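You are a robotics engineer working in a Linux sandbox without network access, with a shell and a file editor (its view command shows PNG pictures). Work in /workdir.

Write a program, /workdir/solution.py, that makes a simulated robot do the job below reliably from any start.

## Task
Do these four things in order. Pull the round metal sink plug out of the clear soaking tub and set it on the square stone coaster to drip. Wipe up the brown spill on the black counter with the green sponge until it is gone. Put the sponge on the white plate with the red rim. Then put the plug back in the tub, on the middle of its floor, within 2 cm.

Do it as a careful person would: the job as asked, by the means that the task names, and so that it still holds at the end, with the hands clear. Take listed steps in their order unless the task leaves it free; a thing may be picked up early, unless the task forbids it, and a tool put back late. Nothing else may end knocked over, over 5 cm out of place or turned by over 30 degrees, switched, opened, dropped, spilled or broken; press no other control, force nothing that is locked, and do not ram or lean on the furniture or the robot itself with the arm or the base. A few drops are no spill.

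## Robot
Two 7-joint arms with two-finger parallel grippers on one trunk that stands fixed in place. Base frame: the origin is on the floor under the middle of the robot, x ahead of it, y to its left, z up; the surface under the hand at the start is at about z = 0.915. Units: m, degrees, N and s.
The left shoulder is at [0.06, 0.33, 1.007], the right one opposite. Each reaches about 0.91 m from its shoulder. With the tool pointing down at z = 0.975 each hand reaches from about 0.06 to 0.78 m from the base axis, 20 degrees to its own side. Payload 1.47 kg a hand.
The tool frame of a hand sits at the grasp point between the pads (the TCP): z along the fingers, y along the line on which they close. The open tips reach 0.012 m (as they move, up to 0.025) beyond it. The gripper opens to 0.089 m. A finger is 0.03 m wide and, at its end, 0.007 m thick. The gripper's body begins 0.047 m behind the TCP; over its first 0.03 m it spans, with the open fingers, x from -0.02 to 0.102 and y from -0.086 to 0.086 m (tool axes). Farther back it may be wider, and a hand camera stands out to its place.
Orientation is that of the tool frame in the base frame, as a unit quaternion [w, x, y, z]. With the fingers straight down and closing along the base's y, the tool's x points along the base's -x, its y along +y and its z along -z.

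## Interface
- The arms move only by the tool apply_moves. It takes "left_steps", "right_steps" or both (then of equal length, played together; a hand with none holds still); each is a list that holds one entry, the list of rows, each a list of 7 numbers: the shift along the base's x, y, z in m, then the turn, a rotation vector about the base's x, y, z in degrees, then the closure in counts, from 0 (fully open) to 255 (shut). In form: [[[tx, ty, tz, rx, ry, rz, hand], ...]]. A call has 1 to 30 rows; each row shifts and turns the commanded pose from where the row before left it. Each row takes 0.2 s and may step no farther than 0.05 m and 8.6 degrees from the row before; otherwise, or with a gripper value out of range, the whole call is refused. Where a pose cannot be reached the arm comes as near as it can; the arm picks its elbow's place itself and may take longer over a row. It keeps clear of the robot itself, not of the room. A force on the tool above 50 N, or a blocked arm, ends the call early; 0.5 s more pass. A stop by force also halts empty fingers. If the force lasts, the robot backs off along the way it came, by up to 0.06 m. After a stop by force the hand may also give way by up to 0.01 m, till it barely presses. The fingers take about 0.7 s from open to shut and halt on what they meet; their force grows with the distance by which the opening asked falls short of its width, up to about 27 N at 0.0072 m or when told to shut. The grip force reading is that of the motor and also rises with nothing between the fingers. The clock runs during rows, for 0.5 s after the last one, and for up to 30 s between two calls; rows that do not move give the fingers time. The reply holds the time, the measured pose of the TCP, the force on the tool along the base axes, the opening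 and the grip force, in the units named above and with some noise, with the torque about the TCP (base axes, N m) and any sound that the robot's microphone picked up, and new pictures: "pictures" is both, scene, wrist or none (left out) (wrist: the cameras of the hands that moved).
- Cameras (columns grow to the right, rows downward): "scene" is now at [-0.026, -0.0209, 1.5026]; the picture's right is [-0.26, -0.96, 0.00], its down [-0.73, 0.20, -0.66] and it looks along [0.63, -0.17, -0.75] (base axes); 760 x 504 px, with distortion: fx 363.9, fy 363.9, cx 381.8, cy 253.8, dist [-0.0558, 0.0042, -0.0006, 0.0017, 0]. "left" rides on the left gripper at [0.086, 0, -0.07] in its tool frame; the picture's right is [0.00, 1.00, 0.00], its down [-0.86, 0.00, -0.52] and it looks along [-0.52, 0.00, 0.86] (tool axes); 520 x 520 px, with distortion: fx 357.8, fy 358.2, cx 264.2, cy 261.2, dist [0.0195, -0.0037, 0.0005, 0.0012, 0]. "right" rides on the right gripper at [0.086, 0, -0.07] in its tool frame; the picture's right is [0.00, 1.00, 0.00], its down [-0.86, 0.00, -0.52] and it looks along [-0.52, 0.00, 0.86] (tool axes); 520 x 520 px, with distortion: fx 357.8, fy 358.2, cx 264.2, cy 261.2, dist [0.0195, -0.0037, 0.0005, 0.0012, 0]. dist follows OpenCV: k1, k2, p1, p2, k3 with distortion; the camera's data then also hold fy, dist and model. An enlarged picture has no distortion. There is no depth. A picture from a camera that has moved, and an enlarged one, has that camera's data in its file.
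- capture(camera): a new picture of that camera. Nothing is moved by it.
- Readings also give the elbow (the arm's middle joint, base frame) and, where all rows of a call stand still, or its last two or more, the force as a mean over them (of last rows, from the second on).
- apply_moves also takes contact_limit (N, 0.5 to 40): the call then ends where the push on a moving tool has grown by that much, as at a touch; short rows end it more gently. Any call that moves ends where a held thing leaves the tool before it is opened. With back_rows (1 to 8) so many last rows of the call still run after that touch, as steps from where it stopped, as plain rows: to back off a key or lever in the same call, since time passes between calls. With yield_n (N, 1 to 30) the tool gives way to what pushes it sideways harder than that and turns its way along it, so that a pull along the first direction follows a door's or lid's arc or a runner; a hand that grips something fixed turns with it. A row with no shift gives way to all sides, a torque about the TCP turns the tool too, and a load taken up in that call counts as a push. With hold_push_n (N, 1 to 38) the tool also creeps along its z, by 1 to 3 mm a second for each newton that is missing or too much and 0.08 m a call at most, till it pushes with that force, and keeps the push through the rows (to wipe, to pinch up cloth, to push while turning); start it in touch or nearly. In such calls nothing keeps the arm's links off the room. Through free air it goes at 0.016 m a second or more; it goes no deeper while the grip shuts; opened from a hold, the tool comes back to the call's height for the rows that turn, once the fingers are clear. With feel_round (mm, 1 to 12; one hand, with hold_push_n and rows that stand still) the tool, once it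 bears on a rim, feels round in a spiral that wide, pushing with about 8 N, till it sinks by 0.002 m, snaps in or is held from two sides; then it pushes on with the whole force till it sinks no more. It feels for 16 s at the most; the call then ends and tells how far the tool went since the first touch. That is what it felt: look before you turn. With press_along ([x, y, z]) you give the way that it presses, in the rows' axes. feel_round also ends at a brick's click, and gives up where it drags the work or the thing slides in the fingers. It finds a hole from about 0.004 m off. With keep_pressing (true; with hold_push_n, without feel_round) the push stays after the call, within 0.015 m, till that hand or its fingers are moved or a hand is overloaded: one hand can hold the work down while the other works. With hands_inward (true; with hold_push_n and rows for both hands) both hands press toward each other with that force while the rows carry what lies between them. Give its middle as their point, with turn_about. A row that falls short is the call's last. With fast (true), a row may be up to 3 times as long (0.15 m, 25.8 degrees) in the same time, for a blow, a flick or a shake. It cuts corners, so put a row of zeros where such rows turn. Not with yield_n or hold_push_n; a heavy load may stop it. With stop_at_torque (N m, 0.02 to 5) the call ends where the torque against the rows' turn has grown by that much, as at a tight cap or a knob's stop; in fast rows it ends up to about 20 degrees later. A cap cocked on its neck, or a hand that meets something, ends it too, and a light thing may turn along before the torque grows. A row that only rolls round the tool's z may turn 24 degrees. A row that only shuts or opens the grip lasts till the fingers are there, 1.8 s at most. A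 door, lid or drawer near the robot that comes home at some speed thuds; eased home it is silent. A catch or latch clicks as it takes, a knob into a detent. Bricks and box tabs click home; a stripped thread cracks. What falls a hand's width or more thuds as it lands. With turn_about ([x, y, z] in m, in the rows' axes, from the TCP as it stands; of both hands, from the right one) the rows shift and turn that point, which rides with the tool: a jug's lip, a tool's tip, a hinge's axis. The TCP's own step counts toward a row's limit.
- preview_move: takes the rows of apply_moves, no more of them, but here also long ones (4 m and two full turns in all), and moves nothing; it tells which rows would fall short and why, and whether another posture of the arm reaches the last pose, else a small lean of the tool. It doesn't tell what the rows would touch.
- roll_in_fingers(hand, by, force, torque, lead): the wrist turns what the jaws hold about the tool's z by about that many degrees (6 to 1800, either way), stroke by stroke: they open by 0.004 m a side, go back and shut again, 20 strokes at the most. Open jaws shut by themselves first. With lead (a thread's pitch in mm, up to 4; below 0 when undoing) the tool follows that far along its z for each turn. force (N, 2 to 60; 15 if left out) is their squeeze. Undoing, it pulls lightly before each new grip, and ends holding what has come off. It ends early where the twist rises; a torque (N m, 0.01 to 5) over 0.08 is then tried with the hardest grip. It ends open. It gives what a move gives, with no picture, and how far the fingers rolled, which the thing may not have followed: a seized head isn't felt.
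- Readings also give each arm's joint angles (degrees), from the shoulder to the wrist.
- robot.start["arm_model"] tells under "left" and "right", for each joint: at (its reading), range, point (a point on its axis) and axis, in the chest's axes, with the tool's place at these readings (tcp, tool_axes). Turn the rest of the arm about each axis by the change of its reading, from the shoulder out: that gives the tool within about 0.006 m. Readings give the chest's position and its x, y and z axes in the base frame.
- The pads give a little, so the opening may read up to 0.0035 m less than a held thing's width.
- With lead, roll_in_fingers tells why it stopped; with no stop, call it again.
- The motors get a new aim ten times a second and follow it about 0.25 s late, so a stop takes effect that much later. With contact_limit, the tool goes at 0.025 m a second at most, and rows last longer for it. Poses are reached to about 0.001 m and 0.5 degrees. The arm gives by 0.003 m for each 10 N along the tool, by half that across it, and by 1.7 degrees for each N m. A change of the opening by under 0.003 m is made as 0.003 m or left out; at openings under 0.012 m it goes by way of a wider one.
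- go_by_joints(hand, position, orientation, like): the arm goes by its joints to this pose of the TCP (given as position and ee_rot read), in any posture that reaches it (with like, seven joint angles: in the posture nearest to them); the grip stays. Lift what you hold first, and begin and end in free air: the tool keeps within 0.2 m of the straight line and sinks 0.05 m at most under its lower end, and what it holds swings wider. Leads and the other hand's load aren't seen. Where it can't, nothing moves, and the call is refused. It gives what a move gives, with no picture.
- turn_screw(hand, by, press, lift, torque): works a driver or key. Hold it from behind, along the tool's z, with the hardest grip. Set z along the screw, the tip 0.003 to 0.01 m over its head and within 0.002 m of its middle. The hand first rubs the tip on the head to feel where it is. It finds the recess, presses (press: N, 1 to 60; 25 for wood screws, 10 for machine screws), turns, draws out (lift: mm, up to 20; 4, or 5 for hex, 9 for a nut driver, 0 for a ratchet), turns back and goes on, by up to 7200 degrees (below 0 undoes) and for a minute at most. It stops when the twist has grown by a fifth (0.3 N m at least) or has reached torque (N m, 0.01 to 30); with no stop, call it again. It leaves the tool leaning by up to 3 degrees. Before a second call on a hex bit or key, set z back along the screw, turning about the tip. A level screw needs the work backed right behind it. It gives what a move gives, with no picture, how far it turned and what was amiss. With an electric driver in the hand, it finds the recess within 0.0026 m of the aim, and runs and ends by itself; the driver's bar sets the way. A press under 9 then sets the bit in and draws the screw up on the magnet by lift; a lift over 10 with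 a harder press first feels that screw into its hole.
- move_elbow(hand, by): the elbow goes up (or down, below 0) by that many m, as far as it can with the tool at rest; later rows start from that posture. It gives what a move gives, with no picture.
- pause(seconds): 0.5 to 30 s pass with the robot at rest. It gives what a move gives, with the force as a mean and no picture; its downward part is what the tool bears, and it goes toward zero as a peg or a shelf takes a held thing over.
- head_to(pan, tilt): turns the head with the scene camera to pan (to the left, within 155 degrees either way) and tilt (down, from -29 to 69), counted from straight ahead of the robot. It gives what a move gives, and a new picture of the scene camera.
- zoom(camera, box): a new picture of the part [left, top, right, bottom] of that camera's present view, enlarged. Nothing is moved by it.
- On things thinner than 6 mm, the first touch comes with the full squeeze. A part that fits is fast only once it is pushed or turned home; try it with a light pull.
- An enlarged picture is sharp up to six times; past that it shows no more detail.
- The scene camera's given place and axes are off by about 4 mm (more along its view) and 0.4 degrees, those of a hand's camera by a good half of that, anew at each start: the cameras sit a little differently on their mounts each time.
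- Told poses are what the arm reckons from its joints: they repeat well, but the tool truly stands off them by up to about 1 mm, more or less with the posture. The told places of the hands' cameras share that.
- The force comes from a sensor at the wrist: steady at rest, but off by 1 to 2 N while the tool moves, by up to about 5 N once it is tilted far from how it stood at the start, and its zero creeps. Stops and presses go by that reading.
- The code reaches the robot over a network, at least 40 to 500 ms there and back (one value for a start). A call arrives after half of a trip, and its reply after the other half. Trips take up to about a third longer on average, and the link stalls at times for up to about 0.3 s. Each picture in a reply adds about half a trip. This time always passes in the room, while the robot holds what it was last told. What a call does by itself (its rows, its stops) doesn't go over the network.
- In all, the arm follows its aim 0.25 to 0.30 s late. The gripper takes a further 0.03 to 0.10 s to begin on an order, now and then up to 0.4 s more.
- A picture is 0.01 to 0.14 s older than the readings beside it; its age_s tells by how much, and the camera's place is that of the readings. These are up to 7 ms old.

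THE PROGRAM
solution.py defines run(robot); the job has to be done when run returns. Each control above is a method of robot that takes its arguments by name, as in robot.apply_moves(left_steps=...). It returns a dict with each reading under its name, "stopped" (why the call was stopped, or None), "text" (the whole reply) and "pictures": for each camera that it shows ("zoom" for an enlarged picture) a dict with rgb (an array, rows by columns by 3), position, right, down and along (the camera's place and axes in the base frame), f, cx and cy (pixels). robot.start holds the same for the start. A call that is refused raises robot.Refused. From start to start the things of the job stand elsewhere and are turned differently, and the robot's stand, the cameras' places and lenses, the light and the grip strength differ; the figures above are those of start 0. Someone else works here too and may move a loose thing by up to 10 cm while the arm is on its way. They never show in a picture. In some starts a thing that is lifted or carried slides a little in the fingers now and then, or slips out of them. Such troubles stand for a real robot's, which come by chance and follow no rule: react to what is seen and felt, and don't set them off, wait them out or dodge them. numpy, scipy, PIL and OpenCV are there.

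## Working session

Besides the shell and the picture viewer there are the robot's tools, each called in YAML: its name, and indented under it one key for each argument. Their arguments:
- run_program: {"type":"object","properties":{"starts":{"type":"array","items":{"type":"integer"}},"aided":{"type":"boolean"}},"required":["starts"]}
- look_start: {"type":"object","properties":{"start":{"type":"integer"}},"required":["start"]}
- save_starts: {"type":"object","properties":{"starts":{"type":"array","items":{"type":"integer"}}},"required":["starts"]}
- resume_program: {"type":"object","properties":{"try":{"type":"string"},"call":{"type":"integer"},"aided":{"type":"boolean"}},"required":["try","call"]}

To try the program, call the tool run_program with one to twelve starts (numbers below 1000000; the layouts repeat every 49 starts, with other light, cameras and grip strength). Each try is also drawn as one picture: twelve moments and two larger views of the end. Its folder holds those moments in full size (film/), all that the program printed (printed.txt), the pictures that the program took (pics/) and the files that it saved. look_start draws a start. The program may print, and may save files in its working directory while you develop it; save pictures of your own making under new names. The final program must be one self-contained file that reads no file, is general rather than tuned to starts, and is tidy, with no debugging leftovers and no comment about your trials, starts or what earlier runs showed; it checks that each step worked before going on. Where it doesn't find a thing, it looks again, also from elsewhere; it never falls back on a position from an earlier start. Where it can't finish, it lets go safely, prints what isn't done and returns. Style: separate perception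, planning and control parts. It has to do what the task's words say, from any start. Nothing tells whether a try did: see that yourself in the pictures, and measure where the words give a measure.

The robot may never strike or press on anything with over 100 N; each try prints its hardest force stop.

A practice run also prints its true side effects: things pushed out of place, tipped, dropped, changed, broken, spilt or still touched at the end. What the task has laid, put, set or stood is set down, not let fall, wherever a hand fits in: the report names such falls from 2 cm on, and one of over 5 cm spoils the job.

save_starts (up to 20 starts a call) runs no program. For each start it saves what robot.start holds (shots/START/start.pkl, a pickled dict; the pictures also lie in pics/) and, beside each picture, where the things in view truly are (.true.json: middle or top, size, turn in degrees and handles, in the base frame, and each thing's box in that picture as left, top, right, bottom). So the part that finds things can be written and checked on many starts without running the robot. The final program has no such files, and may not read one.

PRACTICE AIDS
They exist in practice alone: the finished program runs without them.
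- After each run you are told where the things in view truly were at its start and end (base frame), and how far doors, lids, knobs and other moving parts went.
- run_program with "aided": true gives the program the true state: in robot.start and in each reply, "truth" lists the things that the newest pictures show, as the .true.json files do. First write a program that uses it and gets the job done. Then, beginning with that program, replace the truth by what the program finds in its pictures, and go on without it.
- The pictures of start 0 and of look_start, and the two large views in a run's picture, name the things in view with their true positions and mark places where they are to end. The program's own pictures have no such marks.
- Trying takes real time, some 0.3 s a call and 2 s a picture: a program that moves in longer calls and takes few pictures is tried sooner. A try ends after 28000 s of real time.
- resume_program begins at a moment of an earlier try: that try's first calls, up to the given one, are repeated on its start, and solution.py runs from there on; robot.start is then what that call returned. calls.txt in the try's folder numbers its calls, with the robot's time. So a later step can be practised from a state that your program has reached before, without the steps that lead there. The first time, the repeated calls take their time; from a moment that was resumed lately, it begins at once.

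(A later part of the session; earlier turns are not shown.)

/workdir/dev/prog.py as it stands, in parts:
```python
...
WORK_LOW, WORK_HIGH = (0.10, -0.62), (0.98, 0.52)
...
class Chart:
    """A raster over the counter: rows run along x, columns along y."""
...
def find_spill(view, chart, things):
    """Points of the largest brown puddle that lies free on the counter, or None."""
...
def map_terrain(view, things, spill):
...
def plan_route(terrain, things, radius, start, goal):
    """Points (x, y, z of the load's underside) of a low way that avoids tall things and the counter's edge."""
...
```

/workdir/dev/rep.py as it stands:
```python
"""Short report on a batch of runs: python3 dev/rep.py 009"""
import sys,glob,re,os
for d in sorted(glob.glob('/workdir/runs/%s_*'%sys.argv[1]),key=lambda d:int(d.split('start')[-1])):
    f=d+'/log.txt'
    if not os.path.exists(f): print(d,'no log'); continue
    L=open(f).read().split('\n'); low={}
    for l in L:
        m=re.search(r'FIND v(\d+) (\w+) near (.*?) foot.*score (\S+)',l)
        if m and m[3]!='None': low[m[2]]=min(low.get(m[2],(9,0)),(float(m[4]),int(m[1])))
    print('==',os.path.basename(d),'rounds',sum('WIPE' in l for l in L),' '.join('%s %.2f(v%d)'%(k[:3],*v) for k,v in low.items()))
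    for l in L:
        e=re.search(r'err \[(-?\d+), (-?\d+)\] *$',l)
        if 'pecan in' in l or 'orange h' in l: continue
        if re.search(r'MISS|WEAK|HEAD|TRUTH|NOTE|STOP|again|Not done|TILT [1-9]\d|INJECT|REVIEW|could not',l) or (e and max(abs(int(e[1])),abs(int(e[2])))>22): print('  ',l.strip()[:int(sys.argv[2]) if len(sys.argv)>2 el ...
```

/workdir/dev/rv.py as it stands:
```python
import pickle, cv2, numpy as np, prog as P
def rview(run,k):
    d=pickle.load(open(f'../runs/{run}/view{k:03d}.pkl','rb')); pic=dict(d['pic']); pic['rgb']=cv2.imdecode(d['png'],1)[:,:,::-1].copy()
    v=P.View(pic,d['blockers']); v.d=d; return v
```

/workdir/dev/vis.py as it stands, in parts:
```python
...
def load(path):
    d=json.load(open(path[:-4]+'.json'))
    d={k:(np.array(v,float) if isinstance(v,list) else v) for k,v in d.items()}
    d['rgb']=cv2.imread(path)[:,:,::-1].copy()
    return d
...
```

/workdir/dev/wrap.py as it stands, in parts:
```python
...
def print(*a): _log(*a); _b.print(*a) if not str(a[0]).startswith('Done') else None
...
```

View /workdir/dev/m1.png

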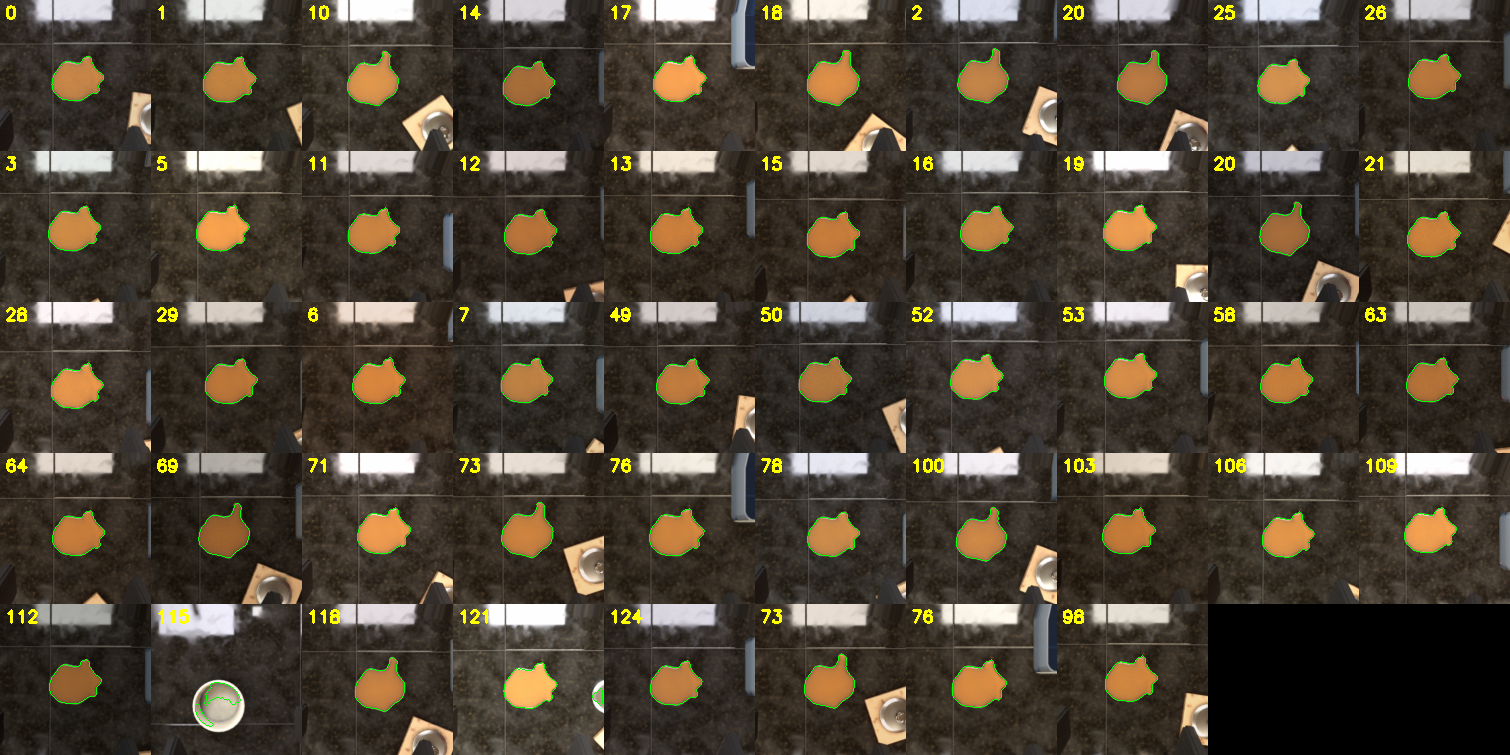

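```bash
cd /workdir/runs; awk '/putting the sponge on the plate/{f=1} f' 013_start109/log.txt | cut -c1-170; grep -n INJECT 013_start109/log.txt; cd ../dev; python - <<'E'
from rv import *
from prog import *
import pickle
T=pickle.load(open('ov_things.pkl','rb'))['013_start115']; v=rview('013_start115',1)
sp=find_spill(v,Chart(WORK_LOW,WORK_HIGH,0.003),T); ter=map_terrain(v,T,sp)
r=plan_route(ter,[t for t in T if t.name!='sponge'],0.057,np.array([0.367,0.163]),np.array([0.594,-0.378]))
print(r[::10].round(3))
E
python rep.py 013 200
```

```text
Done: putting the sponge on the plate.
  #69 t174 l n8  p[0.221, -0.0824, 1.0674] F[-0.5, -0.5, -0.3] w0.0400 ff0.0 q4 108 q7 -5 el[0.04, 0.3, 1.3] 
   FIND v24 coaster near [0.221, -0.08] foot 0.915 -> [0.221, -0.082] yaw -3 score 0.97 err [1, 2] 
   FIND v24 plug near [0.222, -0.084] foot 0.924 -> [0.222, -0.083] yaw 0 score 0.54 err [0, 4] 
  #71 t176 l n2  p[0.2215, -0.0827, 1.0071] F[-0.1, -0.2, 0.2] w0.0400 ff0.1 q4 117 q7 -5 el[0.04, 0.3, 1.3] 
   FIND v25 plug near [0.222, -0.083] foot 0.924 -> [0.222, -0.083] yaw 0 score 0.65 err [0, 4] 
  #73 t178 l n1  p[0.223, -0.0823, 1.0076] F[0.3, -0.4, 0.0] w0.0400 ff0.0 q4 117 q7 -5 el[0.04, 0.3, 1.3] 
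  #74 t182 l n17 {'contact_limit': 4.0} p[0.2211, -0.083, 0.9588] F[0.0, -0.5, 0.2] w0.0400 ff0.0 q4 123 q7 -4 el[0.05, 0.3, 1.3] 
  #75 t183 l n2  p[0.2212, -0.083, 0.9589] F[0.0, -0.2, 0.4] w0.0198 ff28.2 q4 123 q7 -4 el[0.05, 0.3, 1.3] 
   FIND v26 plate near [0.278, -0.301] foot 0.915 -> [0.279, -0.303] yaw 0 score 0.81 err [1, 1] 
   FIND v26 sponge near [0.278, -0.299] foot 0.921 -> [0.279, -0.298] yaw 108 score 0.96 err [0, 4] 
  #77 t185 l n2  p[0.2208, -0.0825, 0.9822] F[0.4, -0.6, -0.6] w0.0198 ff28.0 q4 120 q7 -4 el[0.05, 0.3, 1.3] 
  #78 t188 l n13  p[0.4055, -0.0272, 1.0345] F[0.2, -0.5, -0.3] w0.0198 ff28.5 q4 102 q7 2 el[0.11, 0.29, 1.3] 
   truth plug [0.223, -0.086, 0.938] -> [0.408, -0.03, 1.013] tilt 0
   FIND v27 tub near [0.406, -0.026] foot 0.915 -> [0.405, -0.028] yaw 90 score 0.88 err [0, 2] 
  #80 t192 l n1  p[0.4031, -0.0294, 1.034] F[-0.6, -0.7, -0.4] w0.0198 ff27.5 q4 102 q7 2 el[0.12, 0.29, 1.3] 
   INJECT set_down tub [-0.014  0.065]
  #81 t193 l n2  p[0.3913, 0.0365, 1.0337] F[0.0, -0.4, -0.7] w0.0198 ff27.8 q4 114 q7 -7 el[0.06, 0.31, 1.3] 
  #82 t196 l n30 {'contact_limit': 3.0} p[0.3906, 0.0363, 1.0098] F[0.1, -0.2, 0.4] w0.0198 ff27.3 q4 117 q7 -7 el[0.06, 0.31, 1.3] touch
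Trying again: the plug met something on its way down.
   truth plug [0.408, -0.03, 1.013] -> [0.393, 0.034, 0.989] tilt 0
   FIND v28 coaster near [0.221, -0.082] foot 0.915 -> [0.221, -0.082] yaw -3 score 0.97 err [1, 2] 
   FIND v28 plate near [0.278, -0.301] foot 0.915 -> [0.28, -0.302] yaw 0 score 0.81 err [2, 2] 
   FIND v28 sponge near [0.278, -0.299] foot 0.921 -> [0.279, -0.298] yaw 108 score 0.96 err [0, 4] 
  #84 t198 l n2  p[0.3911, 0.0362, 1.0337] F[0.2, -0.3, -0.8] w0.0198 ff28.4 q4 113 q7 -7 el[0.06, 0.3, 1.3] 
  #85 t199 l n1  p[0.3903, 0.036, 1.0333] F[-0.2, -0.2, -0.4] w0.0198 ff28.3 q4 114 q7 -3 el[0.06, 0.31, 1.3] 
   FIND v29 tub near [0.391, 0.036] foot 0.915 -> [0.405, -0.026] yaw 90 score 0.70 err [0, 4] 
  #87 t204 l n3  p[0.4045, -0.0182, 1.0346] F[0.1, 0.1, -0.6] w0.0198 ff28.2 q4 103 q7 1 el[0.11, 0.29, 1.3] 
   INJECT drop plug [ 0.405 -0.018] 1.0
  #88 t205 l n2  p[0.4045, -0.0177, 1.0347] F[0.0, -0.4, 0.2] w0.0355 ff0.1 q4 103 q7 2 el[0.11, 0.29, 1.3] 
  #89 t207 l n3  p[0.4046, -0.0177, 1.0348] F[-0.1, -0.4, 0.1] w0.0000 ff22.8 q4 103 q7 2 el[0.11, 0.29, 1.3] 
Trying again: the plug is not in the fingers.
  #90 t208 l n1  p[0.4046, -0.0165, 1.0617] F[0.0, -0.2, 0.3] w0.0400 ff0.1 q4 99 q7 1 el[0.11, 0.29, 1.3] 
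   truth plug [0.393, 0.034, 1.012] -> [0.408, -0.021, 0.932] tilt 0
   FIND v30 tub near [0.405, -0.026] foot 0.915 -> [0.405, -0.028] yaw 90 score 0.87 err [0, 2] 
   FIND v30 plug near [0.405, -0.019] foot 0.919 -> [0.406, -0.017] yaw 0 score 0.77 err [-2, 4] 
  #92 t213 l n2  p[0.4057, -0.0167, 1.0036] F[0.0, -0.2, 0.2] w0.0400 ff0.0 q4 108 q7 1 el[0.11, 0.29, 1.3] 
   FIND v31 plug near [0.406, -0.017] foot 0.919 -> [0.404, -0.017] yaw 0 score 0.72 err [-4, 4] 
  #94 t215 l n1  p[0.4048, -0.0168, 1.0025] F[-0.1, -0.6, 0.0] w0.0400 ff0.0 q4 108 q7 2 el[0.11, 0.29, 1.3] 
  #95 t219 l n17 {'contact_limit': 4.0} p[0.4047, -0.0173, 0.9523] F[0.2, -0.3, 0.3] w0.0400 ff0.0 q4 114 q7 2 el[0.12, 0.28, 1.3] 
  #96 t220 l n2  p[0.4047, -0.0172, 0.9533] F[-0.5, -0.1, 0.4] w0.0198 ff27.8 q4 114 q7 2 el[0.12, 0.28, 1.3] 
   FIND v32 coaster near [0.221, -0.082] foot 0.915 -> [0.221, -0.082] yaw -3 score 0.97 err [1, 2] 
   FIND v32 plate near [0.278, -0.301] foot 0.915 -> [0.28, -0.302] yaw 0 score 0.82 err [2, 2] 
   FIND v32 sponge near [0.278, -0.299] foot 0.921 -> [0.279, -0.298] yaw 108 score 0.96 err [0, 4] 
  #98 t224 l n6  p[0.4047, -0.017, 1.0325] F[0.4, -0.2, -0.4] w0.0198 ff28.4 q4 104 q7 1 el[0.11, 0.29, 1.3] 
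  #99 t224 l n1  p[0.4049, -0.0288, 1.0331] F[0.0, -0.5, -0.5] w0.0198 ff27.6 q4 102 q7 1 el[0.12, 0.28, 1.3] 
   truth plug [0.408, -0.021, 0.933] -> [0.409, -0.033, 1.006] tilt 1
   FIND v33 tub near [0.405, -0.028] foot 0.915 -> [0.406, -0.027] yaw 90 score 0.86 err [1, 3] 
  #101 t229 l n1  p[0.4062, -0.0261, 1.0335] F[0.0, -0.2, -0.4] w0.0198 ff28.0 q4 102 q7 1 el[0.12, 0.29, 1.3] 
  #102 t235 l n30 {'contact_limit': 3.0} p[0.4062, -0.0263, 0.9601] F[0.3, -0.4, 0.5] w0.0198 ff27.5 q4 112 q7 2 el[0.13, 0.28, 1.29] touch
  #103 t236 l n2  p[0.4062, -0.0263, 0.9601] F[0.2, -0.1, 0.3] w0.0400 ff0.0 q4 112 q7 2 el[0.13, 0.28, 1.29] 
  #104 t238 l n6  p[0.4061, -0.0256, 1.0704] F[0.0, -0.3, 0.1] w0.0400 ff0.1 q4 96 q7 1 el[0.12, 0.29, 1.3] 
   FIND v34 tub near [0.406, -0.027] foot 0.915 -> [0.405, -0.027] yaw 90 score 0.88 err [0, 3] 
   FIND v34 plug near [0.405, -0.026] foot 0.919 -> [0.407, -0.026] yaw 0 score 0.77 err [-3, 5] 
Done: putting the plug back in the tub.
  #106 t245 l n19  p[0.2003, 0.5797, 1.2297] F[0.3, 0.0, 0.0] w0.0400 ff0.1 q4 97 q7 -36 el[-0.08, 0.35, 1.27] 
   FIND v35 tub near [0.405, -0.027] foot 0.915 -> [0.408, -0.032] yaw 90 score 0.67 err [3, -2] 
   FIND v35 coaster near [0.221, -0.082] foot 0.915 -> [0.221, -0.082] yaw -3 score 0.97 err [1, 2] 
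   FIND v35 plate near [0.278, -0.301] foot 0.915 -> [0.28, -0.302] yaw 0 score 0.81 err [2, 2] 
   FIND v35 sponge near [0.278, -0.299] foot 0.921 -> [0.279, -0.298] yaw 108 score 0.96 err [0, 4] 
   FIND v36 tub near [0.405, -0.027] foot 0.915 -> [0.405, -0.032] yaw 90 score 0.69 err [0, -2] 
   FIND v36 plug near [0.407, -0.026] foot 0.919 -> [0.413, -0.031] yaw 0 score 0.60 err [3, 0] 
Done: checking the result.
   HEAD [[0.001, 0.004, 0.0], [0.002, 0.005, 0.0], [0.006, 0.004, 0.0], [0.005, 0.004, 0.0]] {'left': [3, 3, 6, 6, 6, 6, 0, 0, 9, 3, 3, 6, 9, 0, -3, 6, 6, 3, 3, 6, 6, 6, 
  #109 t253 l n14  p[0.3838, 0.1889, 1.0953] F[0.3, -0.5, 0.0] w0.0890 ff0.1 q4 141 q7 -9 el[-0.11, 0.35, 1.25] 
  #111 t257 l n12  p[0.1999, 0.5802, 1.2304] F[0.3, -0.6, 0.0] w0.0890 ff0.1 q4 97 q7 -36 el[-0.08, 0.35, 1.27] 
112:   INJECT set_down tub [-0.014  0.065]
124:   INJECT drop plug [ 0.405 -0.018] 1.0
[[ 0.367  0.163  0.939]
 [ 0.381  0.118  0.948]
 [ 0.403  0.073  0.948]
 [ 0.41   0.025  0.948]
 [ 0.41  -0.025  0.948]
 [ 0.425 -0.071  0.948]
 [ 0.448 -0.115  0.948]
 [ 0.473 -0.157  0.939]
 [ 0.508 -0.193  0.939]
 [ 0.543 -0.228  0.939]
 [ 0.578 -0.263  0.939]
 [ 0.595 -0.308  1.009]
 [ 0.595 -0.357  1.009]]
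== 013_start73 rounds 3 plu 0.51(v3) tub 0.48(v43) coa 0.69(v8) pla 0.40(v34) spo 0.60(v38)
   INJECT set_down coaster [0.038 0.02 ]
   Trying again: the plug lies 4.2 cm from the middle of the coaster.
   INJECT drop sponge [0.486 0.36 ] 0.939
   Trying again: the sponge is not in the fingers.
   INJECT drop sponge [0.394 0.417] 0.939
   Trying again: the sponge is not in the fingers.
   INJECT set_down plate [ 0.094 -0.   ]
   FIND v34 plate near [0.381, -0.264] foot 0.915 -> [0.287, -0.264] yaw 0 score 0.40 err [-1, 1] MISS
   REVIEW v38 sponge [ 0.298 -0.259] -> [ 0.399 -0.266]
   INJECT set_down tub [ 0.016 -0.087]
   Trying again: the plug met something on its way down.
   REVIEW v40 tub [ 0.512 -0.102] -> [ 0.501 -0.017]
   TRUTH moved side plate [0.288, -0.265, 0.925] -> [0.298, -0.272, 0.925] tilt 0
   HEAD [[0.0, 0.0, 0.0], [-0.0, -0.002, 0.0], [0.005, -0.009, 0.0], [-0.004, -0.002, 0.0]] {'left': [9, 6, 9, 3, 3, 6, 6, 6, 3, 0, 9, 6, 6, 3, 3, 3, 3, 6, 12, 9, 0, 9, 9, 6, 6, 6, 9, 18, 15, 9, 9, 0], '
== 013_start76 rounds 4 plu 0.49(v3) tub 0.41(v37) coa 0.86(v7) pla 0.70(v30) spo 0.77(v6)
   INJECT drop sponge [0.39  0.302] 0.938
   Trying again: the sponge is not in the fingers.
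   INJECT drop sponge [0.39  0.378] 0.939
   Trying again: the sponge is not in the fingers.
   FIND v37 tub near [0.498, 0.053] foot 0.915 -> [0.502, 0.054] yaw 90 score 0.41 err [2, 0] MISS
   FIND v38 tub near [0.498, 0.053] foot 0.915 -> [0.5, 0.052] yaw 88 score 0.48 err [0, -2] WEAK
   HEAD [[-0.004, 0.002, 0.0], [-0.002, 0.004, 0.0], [-0.001, -0.001, 0.0], [-0.002, -0.002, 0.0]] {'left': [12, 12, 9, 9, 9, 9, 9, 15, 6], 'right': [0, 0, 0, -9, -9, -9, -9, -9, -6, -6, -3, -3]}
== 013_start98 rounds 4 plu 0.59(v32) tub 0.63(v22) coa 0.81(v9) pla 0.77(v33) spo 0.92(v21)
   INJECT drop plug [0.466 0.101] 0.939
   Trying again: the plug is not in the fingers.
   INJECT drop sponge [0.388 0.431] 0.938
   Trying again: the sponge is not in the fingers.
   HEAD [[0.005, 0.001, 0.0], [0.007, 0.002, 0.0], [0.007, 0.002, 0.0], [0.006, 0.004, 0.0], [0.007, -0.005, 0.0]] {'left': [-3, 0, 0, 0, -3, -9, -9, 0, -3, -3, -9, -9, -3, 0, -9, -9, -3, -3, -3, -3, 0],
== 013_start100 rounds 2 plu 0.63(v28) tub 0.66(v34) coa 0.77(v6) pla 0.69(v29) spo 0.94(v29)
   INJECT drop sponge [0.727 0.245] 0.94
   Trying again: the sponge is not in the fingers.
   INJECT drop sponge [0.505 0.398] 0.94
   Trying again: the sponge is not in the fingers.
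   INJECT set_down tub [-0.044  0.057]
   Trying again: the plug met something on its way down.
   REVIEW v31 tub [0.603 0.077] -> [0.654 0.017]
   HEAD [[-0.011, 0.001, 0.0], [-0.004, 0.0, 0.0], [-0.009, -0.002, 0.0], [-0.004, -0.006, 0.0], [-0.01, 0.002, 0.0]] {'left': [3, 3, 6, -3, -3, 3, 6, 3, 3, 3, 0, 0, 3, 6, 0, -3, 6, 3, 0, 0, 9, 6], 'righ
== 013_start103 rounds 2 plu 0.47(v7) tub 0.50(v18) coa 0.77(v7) pla 0.69(v26) spo 0.83(v29)
   INJECT set_down coaster [-0.028 -0.045]
   FIND v7 plug near [0.341, 0.002] foot 0.924 -> [0.312, -0.048] yaw 0 score 0.47 err [-3, 1] TILT 14 MISS
   FIND v8 plug near [0.341, 0.002] foot 0.924 -> [0.313, -0.048] yaw 0 score 0.48 err [-2, 1] TILT 14
   FIND v8 plug near [0.313, -0.048] foot 0.915 -> [0.312, -0.045] yaw 0 score 0.51 err [-3, 4] TILT 14
   Trying again: the plug lies 5.6 cm from the middle of the coaster.
   FIND v9 plug near [0.312, -0.045] foot 0.915 -> [0.312, -0.045] yaw 0 score 0.48 err [-3, 4] TILT 14
   FIND v10 plug near [0.312, -0.045] foot 0.915 -> [0.312, -0.044] yaw 0 score 0.47 err [-3, 5] TILT 14 WEAK
   INJECT set_down plate [-0.027 -0.034]
   Trying again: the sponge lies 3.7 cm from the middle of the plate.
   HEAD [[-0.005, 0.003, 0.0], [0.002, 0.006, 0.0], [0.001, 0.005, 0.0], [0.003, -0.001, 0.0], [0.0, 0.004, 0.0]] {'left': [3, 0, 3, -3, -6, 0, 0, 15, 0, -3, 0, 0, 0, 0, 3, 3, -3, 3, 3, 0, 0, 0], 'right'
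== 013_start106 rounds 4 plu 0.36(v8) tub 0.51(v41) coa 0.74(v7) pla 0.77(v39) spo 0.92(v39)
   INJECT set_down coaster [ 0.051 -0.028]
   FIND v7 plug near [0.27, 0.147] foot 0.924 -> [0.319, 0.113] yaw 0 score 0.54 err [-4, 3] TILT 12
   FIND v7 plug near [0.319, 0.113] foot 0.915 -> [0.318, 0.114] yaw 0 score 0.53 err [-5, 4] TILT 12
   Trying again: the plug lies 5.8 cm from the middle of the coaster.
   FIND v8 plug near [0.318, 0.114] foot 0.915 -> [0.32, 0.105] yaw 0 score 0.36 err [-3, -5] TILT 12 MISS
   FIND v9 plug near [0.318, 0.114] foot 0.915 -> [0.32, 0.106] yaw 0 score 0.41 err [-3, -4] TILT 12 WEAK
   FIND v10 plug near [0.32, 0.106] foot 0.915 -> [0.318, 0.101] yaw 0 score 0.42 err [-5, -9] TILT 12 WEAK
   INJECT drop plug [0.278 0.142] 0.948
   Trying again: the plug is not in the fingers.
   INJECT drop sponge [0.392 0.195] 0.948
   Trying again: the sponge is not in the fingers.
   INJECT set_down tub [0.033 0.022]
   Trying again: the plug met something on its way down.
   REVIEW v41 tub [0.674 0.093] -> [0.647 0.07 ]
   HEAD [[-0.008, -0.005, 0.0], [-0.003, -0.006, 0.0], [-0.008, -0.009, 0.0], [-0.007, -0.011, 0.0], [-0.004, -0.005, 0.0]] {'left': [3, 3, 3, 0, -3, 6, 3, 3, 3, 0, 3, 6, 0, -3, 3, 3, 3, 3, 3, 3], 'right
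== 013_start109 rounds 2 plu 0.53(v10) tub 0.67(v19) coa 0.91(v9) pla 0.76(v22) spo 0.96(v23)
   #12 t34 l n6  p[0.4018, -0.026, 1.019] F[0.5, -0.5, 0.2] w0.0000 ff22.4 q4 105 q7 1 el[0.11, 0.29, 1.3] STOP stopped in row 6 (left hand): the held thing left the tool; the commanded pose is now the m
   Trying again: the plug is not in the fingers.
   INJECT set_down tub [-0.014  0.065]
   Trying again: the plug met something on its way down.
   INJECT drop plug [ 0.405 -0.018] 1.0
   Trying again: the plug is not in the fingers.
   HEAD [[0.001, 0.004, 0.0], [0.002, 0.005, 0.0], [0.006, 0.004, 0.0], [0.005, 0.004, 0.0]] {'left': [3, 3, 6, 6, 6, 6, 0, 0, 9, 3, 3, 6, 9, 0, -3, 6, 6, 3, 3, 6, 6, 6, 3, 6, 6], 'right': []}
== 013_start112 rounds 3 plu 0.55(v3) tub 0.47(v23) coa 0.84(v37) pla 0.77(v32) spo 0.91(v32)
   INJECT drop sponge [0.475 0.168] 0.999
   Trying again: the sponge is not in the fingers.
   INJECT set_down tub [-0.028  0.042]
   Trying again: the plug met something on its way down.
   REVIEW v34 tub [0.505 0.062] -> [0.536 0.018]
   HEAD [[0.002, 0.0, 0.0], [0.002, -0.001, 0.0], [0.002, -0.006, 0.0], [0.004, -0.004, 0.0]] {'left': [6, 3, 6, 0, -3, 0, 6, 6, 6, 6, 6, 3, 3, 9, 0, 0, 3, 6, 3, 0, 3, 6], 'right': []}
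== 013_start115 rounds 1 plu 0.48(v8) tub 0.43(v19) coa 0.73(v9) pla 0.88(v19) spo 0.97(v13)
   INJECT drop plug [0.432 0.05 ] 1.0
   Trying again: the plug is not in the fingers.
   FIND v7 plug near [0.432, 0.05] foot 0.924 -> [0.432, 0.041] yaw 0 score 0.54 err [-1, 3] TILT 15
   FIND v7 plug near [0.432, 0.041] foot 0.915 -> [0.433, 0.044] yaw 0 score 0.59 err [0, 6] TILT 15
   FIND v8 plug near [0.433, 0.044] foot 0.915 -> [0.431, 0.044] yaw 0 score 0.50 err [-2, 6] TILT 15
   FIND v8 plug near [0.431, 0.044] foot 0.924 -> [0.433, 0.041] yaw 0 score 0.48 err [0, 3] TILT 15
   TRUTH moved nut dish [0.59, -0.174, 0.938] -> [0.516, -0.257, 0.938] tilt 0
   FIND v19 tub near [0.549, 0.058] foot 0.915 -> [0.554, 0.054] yaw 90 score 0.43 err [4, -2] WEAK
   NOTE right hand out of reach, approached as far as the arm can: row 6 (row 6: the arm is stretched; short by 0.006 m and 0.0 degrees)
   NOTE right hand out of reach, approached as far as the arm can: row 1 (row 1: the arm is stretched; short by 0.019 m and 0.0 degrees)
   NOTE right hand out of reach, approached as far as the arm can: row 1 (row 1: the arm is stretched; short by 0.02 m and 0.0 degrees)
   NOTE right hand out of reach, approached as far as the arm can: row 1 (row 1: the arm is stretched; short by 0.02 m and 0.0 degrees)
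   NOTE right hand out of reach, approached as far as the arm can: row 1 (row 1: the arm is stretched; short by 0.014 m and 0.0 degrees)
   NOTE right hand out of reach, approached as far as the arm can: row 2 (row 2: joint 4 at its end (1 is at the shoulder); short by 0.017 m and 0.0 degrees)
   NOTE right hand out of reach, approached as far as the arm can: row 1 (row 1: joint 4 at its end (1 is at the shoulder); short by 0.019 m and 0.0 degrees)
   NOTE right hand out of reach, approached as far as the arm can: row 1 (row 1: joint 4 at its end (1 is at the shoulder); short by 0.009 m and 0.0 degrees)
   Trying again: the right hand did not arrive: out of reach.
   NOTE right hand out of reach, approached as far as the arm can: row 1 (row 1: joint 4 at its end (1 is at the shoulder); short by 0.016 m and 0.0 degrees)
   Trying again: the right hand did not arrive: out of reach.
   NOTE right hand out of reach, approached as far as the arm can: row 1 (row 1: joint 4 at its end (1 is at the shoulder); short by 0.016 m and 0.0 degrees)
   Trying again: the right hand did not arrive: out of reach.
   NOTE right hand out of reach, approached as far as the arm can: row 1 (row 1: joint 4 at its end (1 is at the shoulder); short by 0.018 m and 1.0 degrees)
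   Trying again: the right hand did not arrive: out of reach.
   NOTE right hand out of reach, approached as far as the arm can: row 1 (row 1: joint 4 at its end (1 is at the shoulder); short by 0.018 m and 1.0 degrees)
   Trying again: the right hand did not arrive: out of reach.
   NOTE right hand out of reach, approached as far as the arm can: row 1 (row 1: joint 4 at its end (1 is at the shoulder); short by 0.018 m and 1.0 degrees)
   Trying again: the right hand did not arrive: out of reach.
   NOTE right hand out of reach, approached as far as the arm can: row 1 (row 1: joint 4 at its end (1 is at the shoulder); short by 0.02 m and 1.0 degrees)
   Trying again: the right hand did not arrive: out of reach.
   NOTE right hand out of reach, approached as far as the arm can: row 1 (row 1: joint 4 at its end (1 is at the shoulder); short by 0.019 m and 1.0 degrees)
   Trying again: the right hand did not arrive: out of reach.
   NOTE right hand out of reach, approached as far as the arm can: row 1 (row 1: joint 4 at its end (1 is at the shoulder); short by 0.02 m and 1.0 degrees)
   Trying again: the right hand did not arrive: out of reach.
   NOTE right hand out of reach, approached as far as the arm can: row 1 (row 1: joint 4 at its end (1 is at the shoulder); short by 0.02 m and 1.0 degrees)
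   Trying again: the right hand did not arrive: out of reach.
   NOTE right hand out of reach, approached as far as the arm can: row 1 (row 1: joint 4 at its end (1 is at the shoulder); short by 0.02 m and 1.0 degrees)
   Trying again: the right hand did not arrive: out of reach.
   NOTE right hand out of reach, approached as far as the arm can: row 1 (row 1: joint 4 at its end (1 is at the shoulder); short by 0.02 m and 1.0 degrees)
   Trying again: the right hand did not arrive: out of reach.
   NOTE right hand out of reach, approached as far as the arm can: row 1 (row 1: joint 4 at its end (1 is at the shoulder); short by 0.02 m and 2.0 degrees)
   Trying again: the right hand did not arrive: out of reach.
   NOTE right hand out of reach, approached as far as the arm can: row 1 (row 1: joint 4 at its end (1 is at the shoulder); short by 0.02 m and 2.0 degrees)
   Trying again: the right hand did not arrive: out of reach.
   NOTE right hand out of reach, approached as far as the arm can: row 1 (row 1: joint 4 at its end (1 is at the shoulder); short by 0.02 m and 2.0 degrees)
   Trying again: the right hand did not arrive: out of reach.
   Not done: wiping up the spill, putting the sponge on the plate, putting the plug back in the tub, checking the result (too many attempts failed).
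   NOTE right hand out of reach, approached as far as the arm can: row 1 (row 1: joint 4 at its end (1 is at the shoulder); short by 0.02 m and 2.0 degrees)
   NOTE right hand out of reach, approached as far as the arm can: row 5 (row 5: joint 4 at its end (1 is at the shoulder); short by 0.004 m and 0.0 degrees)
   NOTE right hand out of reach, approached as far as the arm can: row 3 (row 3: joint 4 at its end (1 is at the shoulder); short by 0.029 m and 2.0 degrees)
   The hands could not be parked: the right hand did not arrive: out of reach.
   HEAD [[0.002, 0.006, 0.0], [-0.003, 0.004, 0.0]] {'left': [3, 3, 6, 0, 18, 0, -3, 0, 3, 3], 'right': [0, 0]}
== 013_start118 rounds 2 plu 0.50(v2) tub 0.51(v37) coa 0.82(v20) pla 0.74(v29) spo 0.94(v29)
   REVIEW v5 coaster [0.412 0.091] -> [0.397 0.085]
   REVIEW v5 plate [ 0.402 -0.257] -> [ 0.387 -0.261]
   INJECT drop sponge [0.743 0.186] 0.94
   Trying again: the sponge is not in the fingers.
   INJECT drop sponge [0.511 0.354] 0.939
   Trying again: the sponge is not in the fingers.
   INJECT set_down tub [-0.015  0.025]
   Trying again: the plug lies 3.2 cm from the middle of the tub.
   HEAD [[-0.014, -0.003, 0.0], [-0.006, -0.004, 0.0], [-0.006, -0.009, 0.0], [-0.003, -0.009, 0.0], [-0.014, -0.0, 0.0]] {'left': [0, 0, 3, -6, -6, 0, 0, 0, 0, 0, -3, -3, 0, 3, -6, -6, 0, 0, -3, 3, 0, -
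== 013_start121 rounds 3 plu 0.18(v36) tub 0.56(v43) coa 0.47(v7) pla 0.69(v34) spo 0.90(v32)
   INJECT set_down coaster [0.08  0.037]
   FIND v7 coaster near [0.452, 0.074] foot 0.915 -> [0.374, 0.036] yaw 45 score 0.47 err [3, 0] MISS
   FIND v7 plug near [0.453, 0.073] foot 0.924 -> [0.453, 0.07] yaw 0 score 0.46 err [-1, -2] WEAK
   INJECT drop sponge [0.443 0.367] 0.939
   Trying again: the sponge is not in the fingers.
   INJECT drop sponge [0.549 0.226] 0.939
   Trying again: the sponge is not in the fingers.
   INJECT set_down plate [-0.001  0.038]
   Trying again: the sponge lies 3.6 cm from the middle of the plate.
   FIND v36 plug near [0.372, 0.032] foot 0.924 -> [0.272, 0.012] yaw 0 score 0.18 err [-181, 111] MISS
   FIND v37 plug near [0.372, 0.032] foot 0.924 -> [0.265, 0.002] yaw 0 score 0.19 err [-188, 101] MISS
   Looking again: the plug is not where it was last seen.
   INJECT set_down tub [-0.044 -0.056]
   Trying again: the plug met something on its way down.
   REVIEW v43 tub [ 0.669 -0.037] -> [0.716 0.022]
   HEAD [[-0.01, -0.006, 0.0], [-0.004, -0.004, 0.0], [-0.016, -0.006, 0.0], [-0.005, -0.008, 0.0]] {'left': [9, 0, 6, -3, -9, 0, 6, 3, 3, 3, 3, 3, 3, 6, 9, -3, 3, 3, 6, 3, 9, 0], 'right': [0, 6, 6, 0, 3
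== 013_start124 rounds 2 plu 0.52(v31) tub 0.48(v20) coa 0.79(v18) pla 0.77(v23) spo 0.94(v27)
   HEAD [[0.002, 0.005, 0.0], [-0.001, 0.005, 0.0], [0.006, 0.007, 0.0], [0.002, -0.001, 0.0]] {'left': [0, 3, 3, -6, -3, 3, 3, 0, 0, 0, 0, 3, 0, -3, 6, 0, -3, 3, 3], 'right': []}
```

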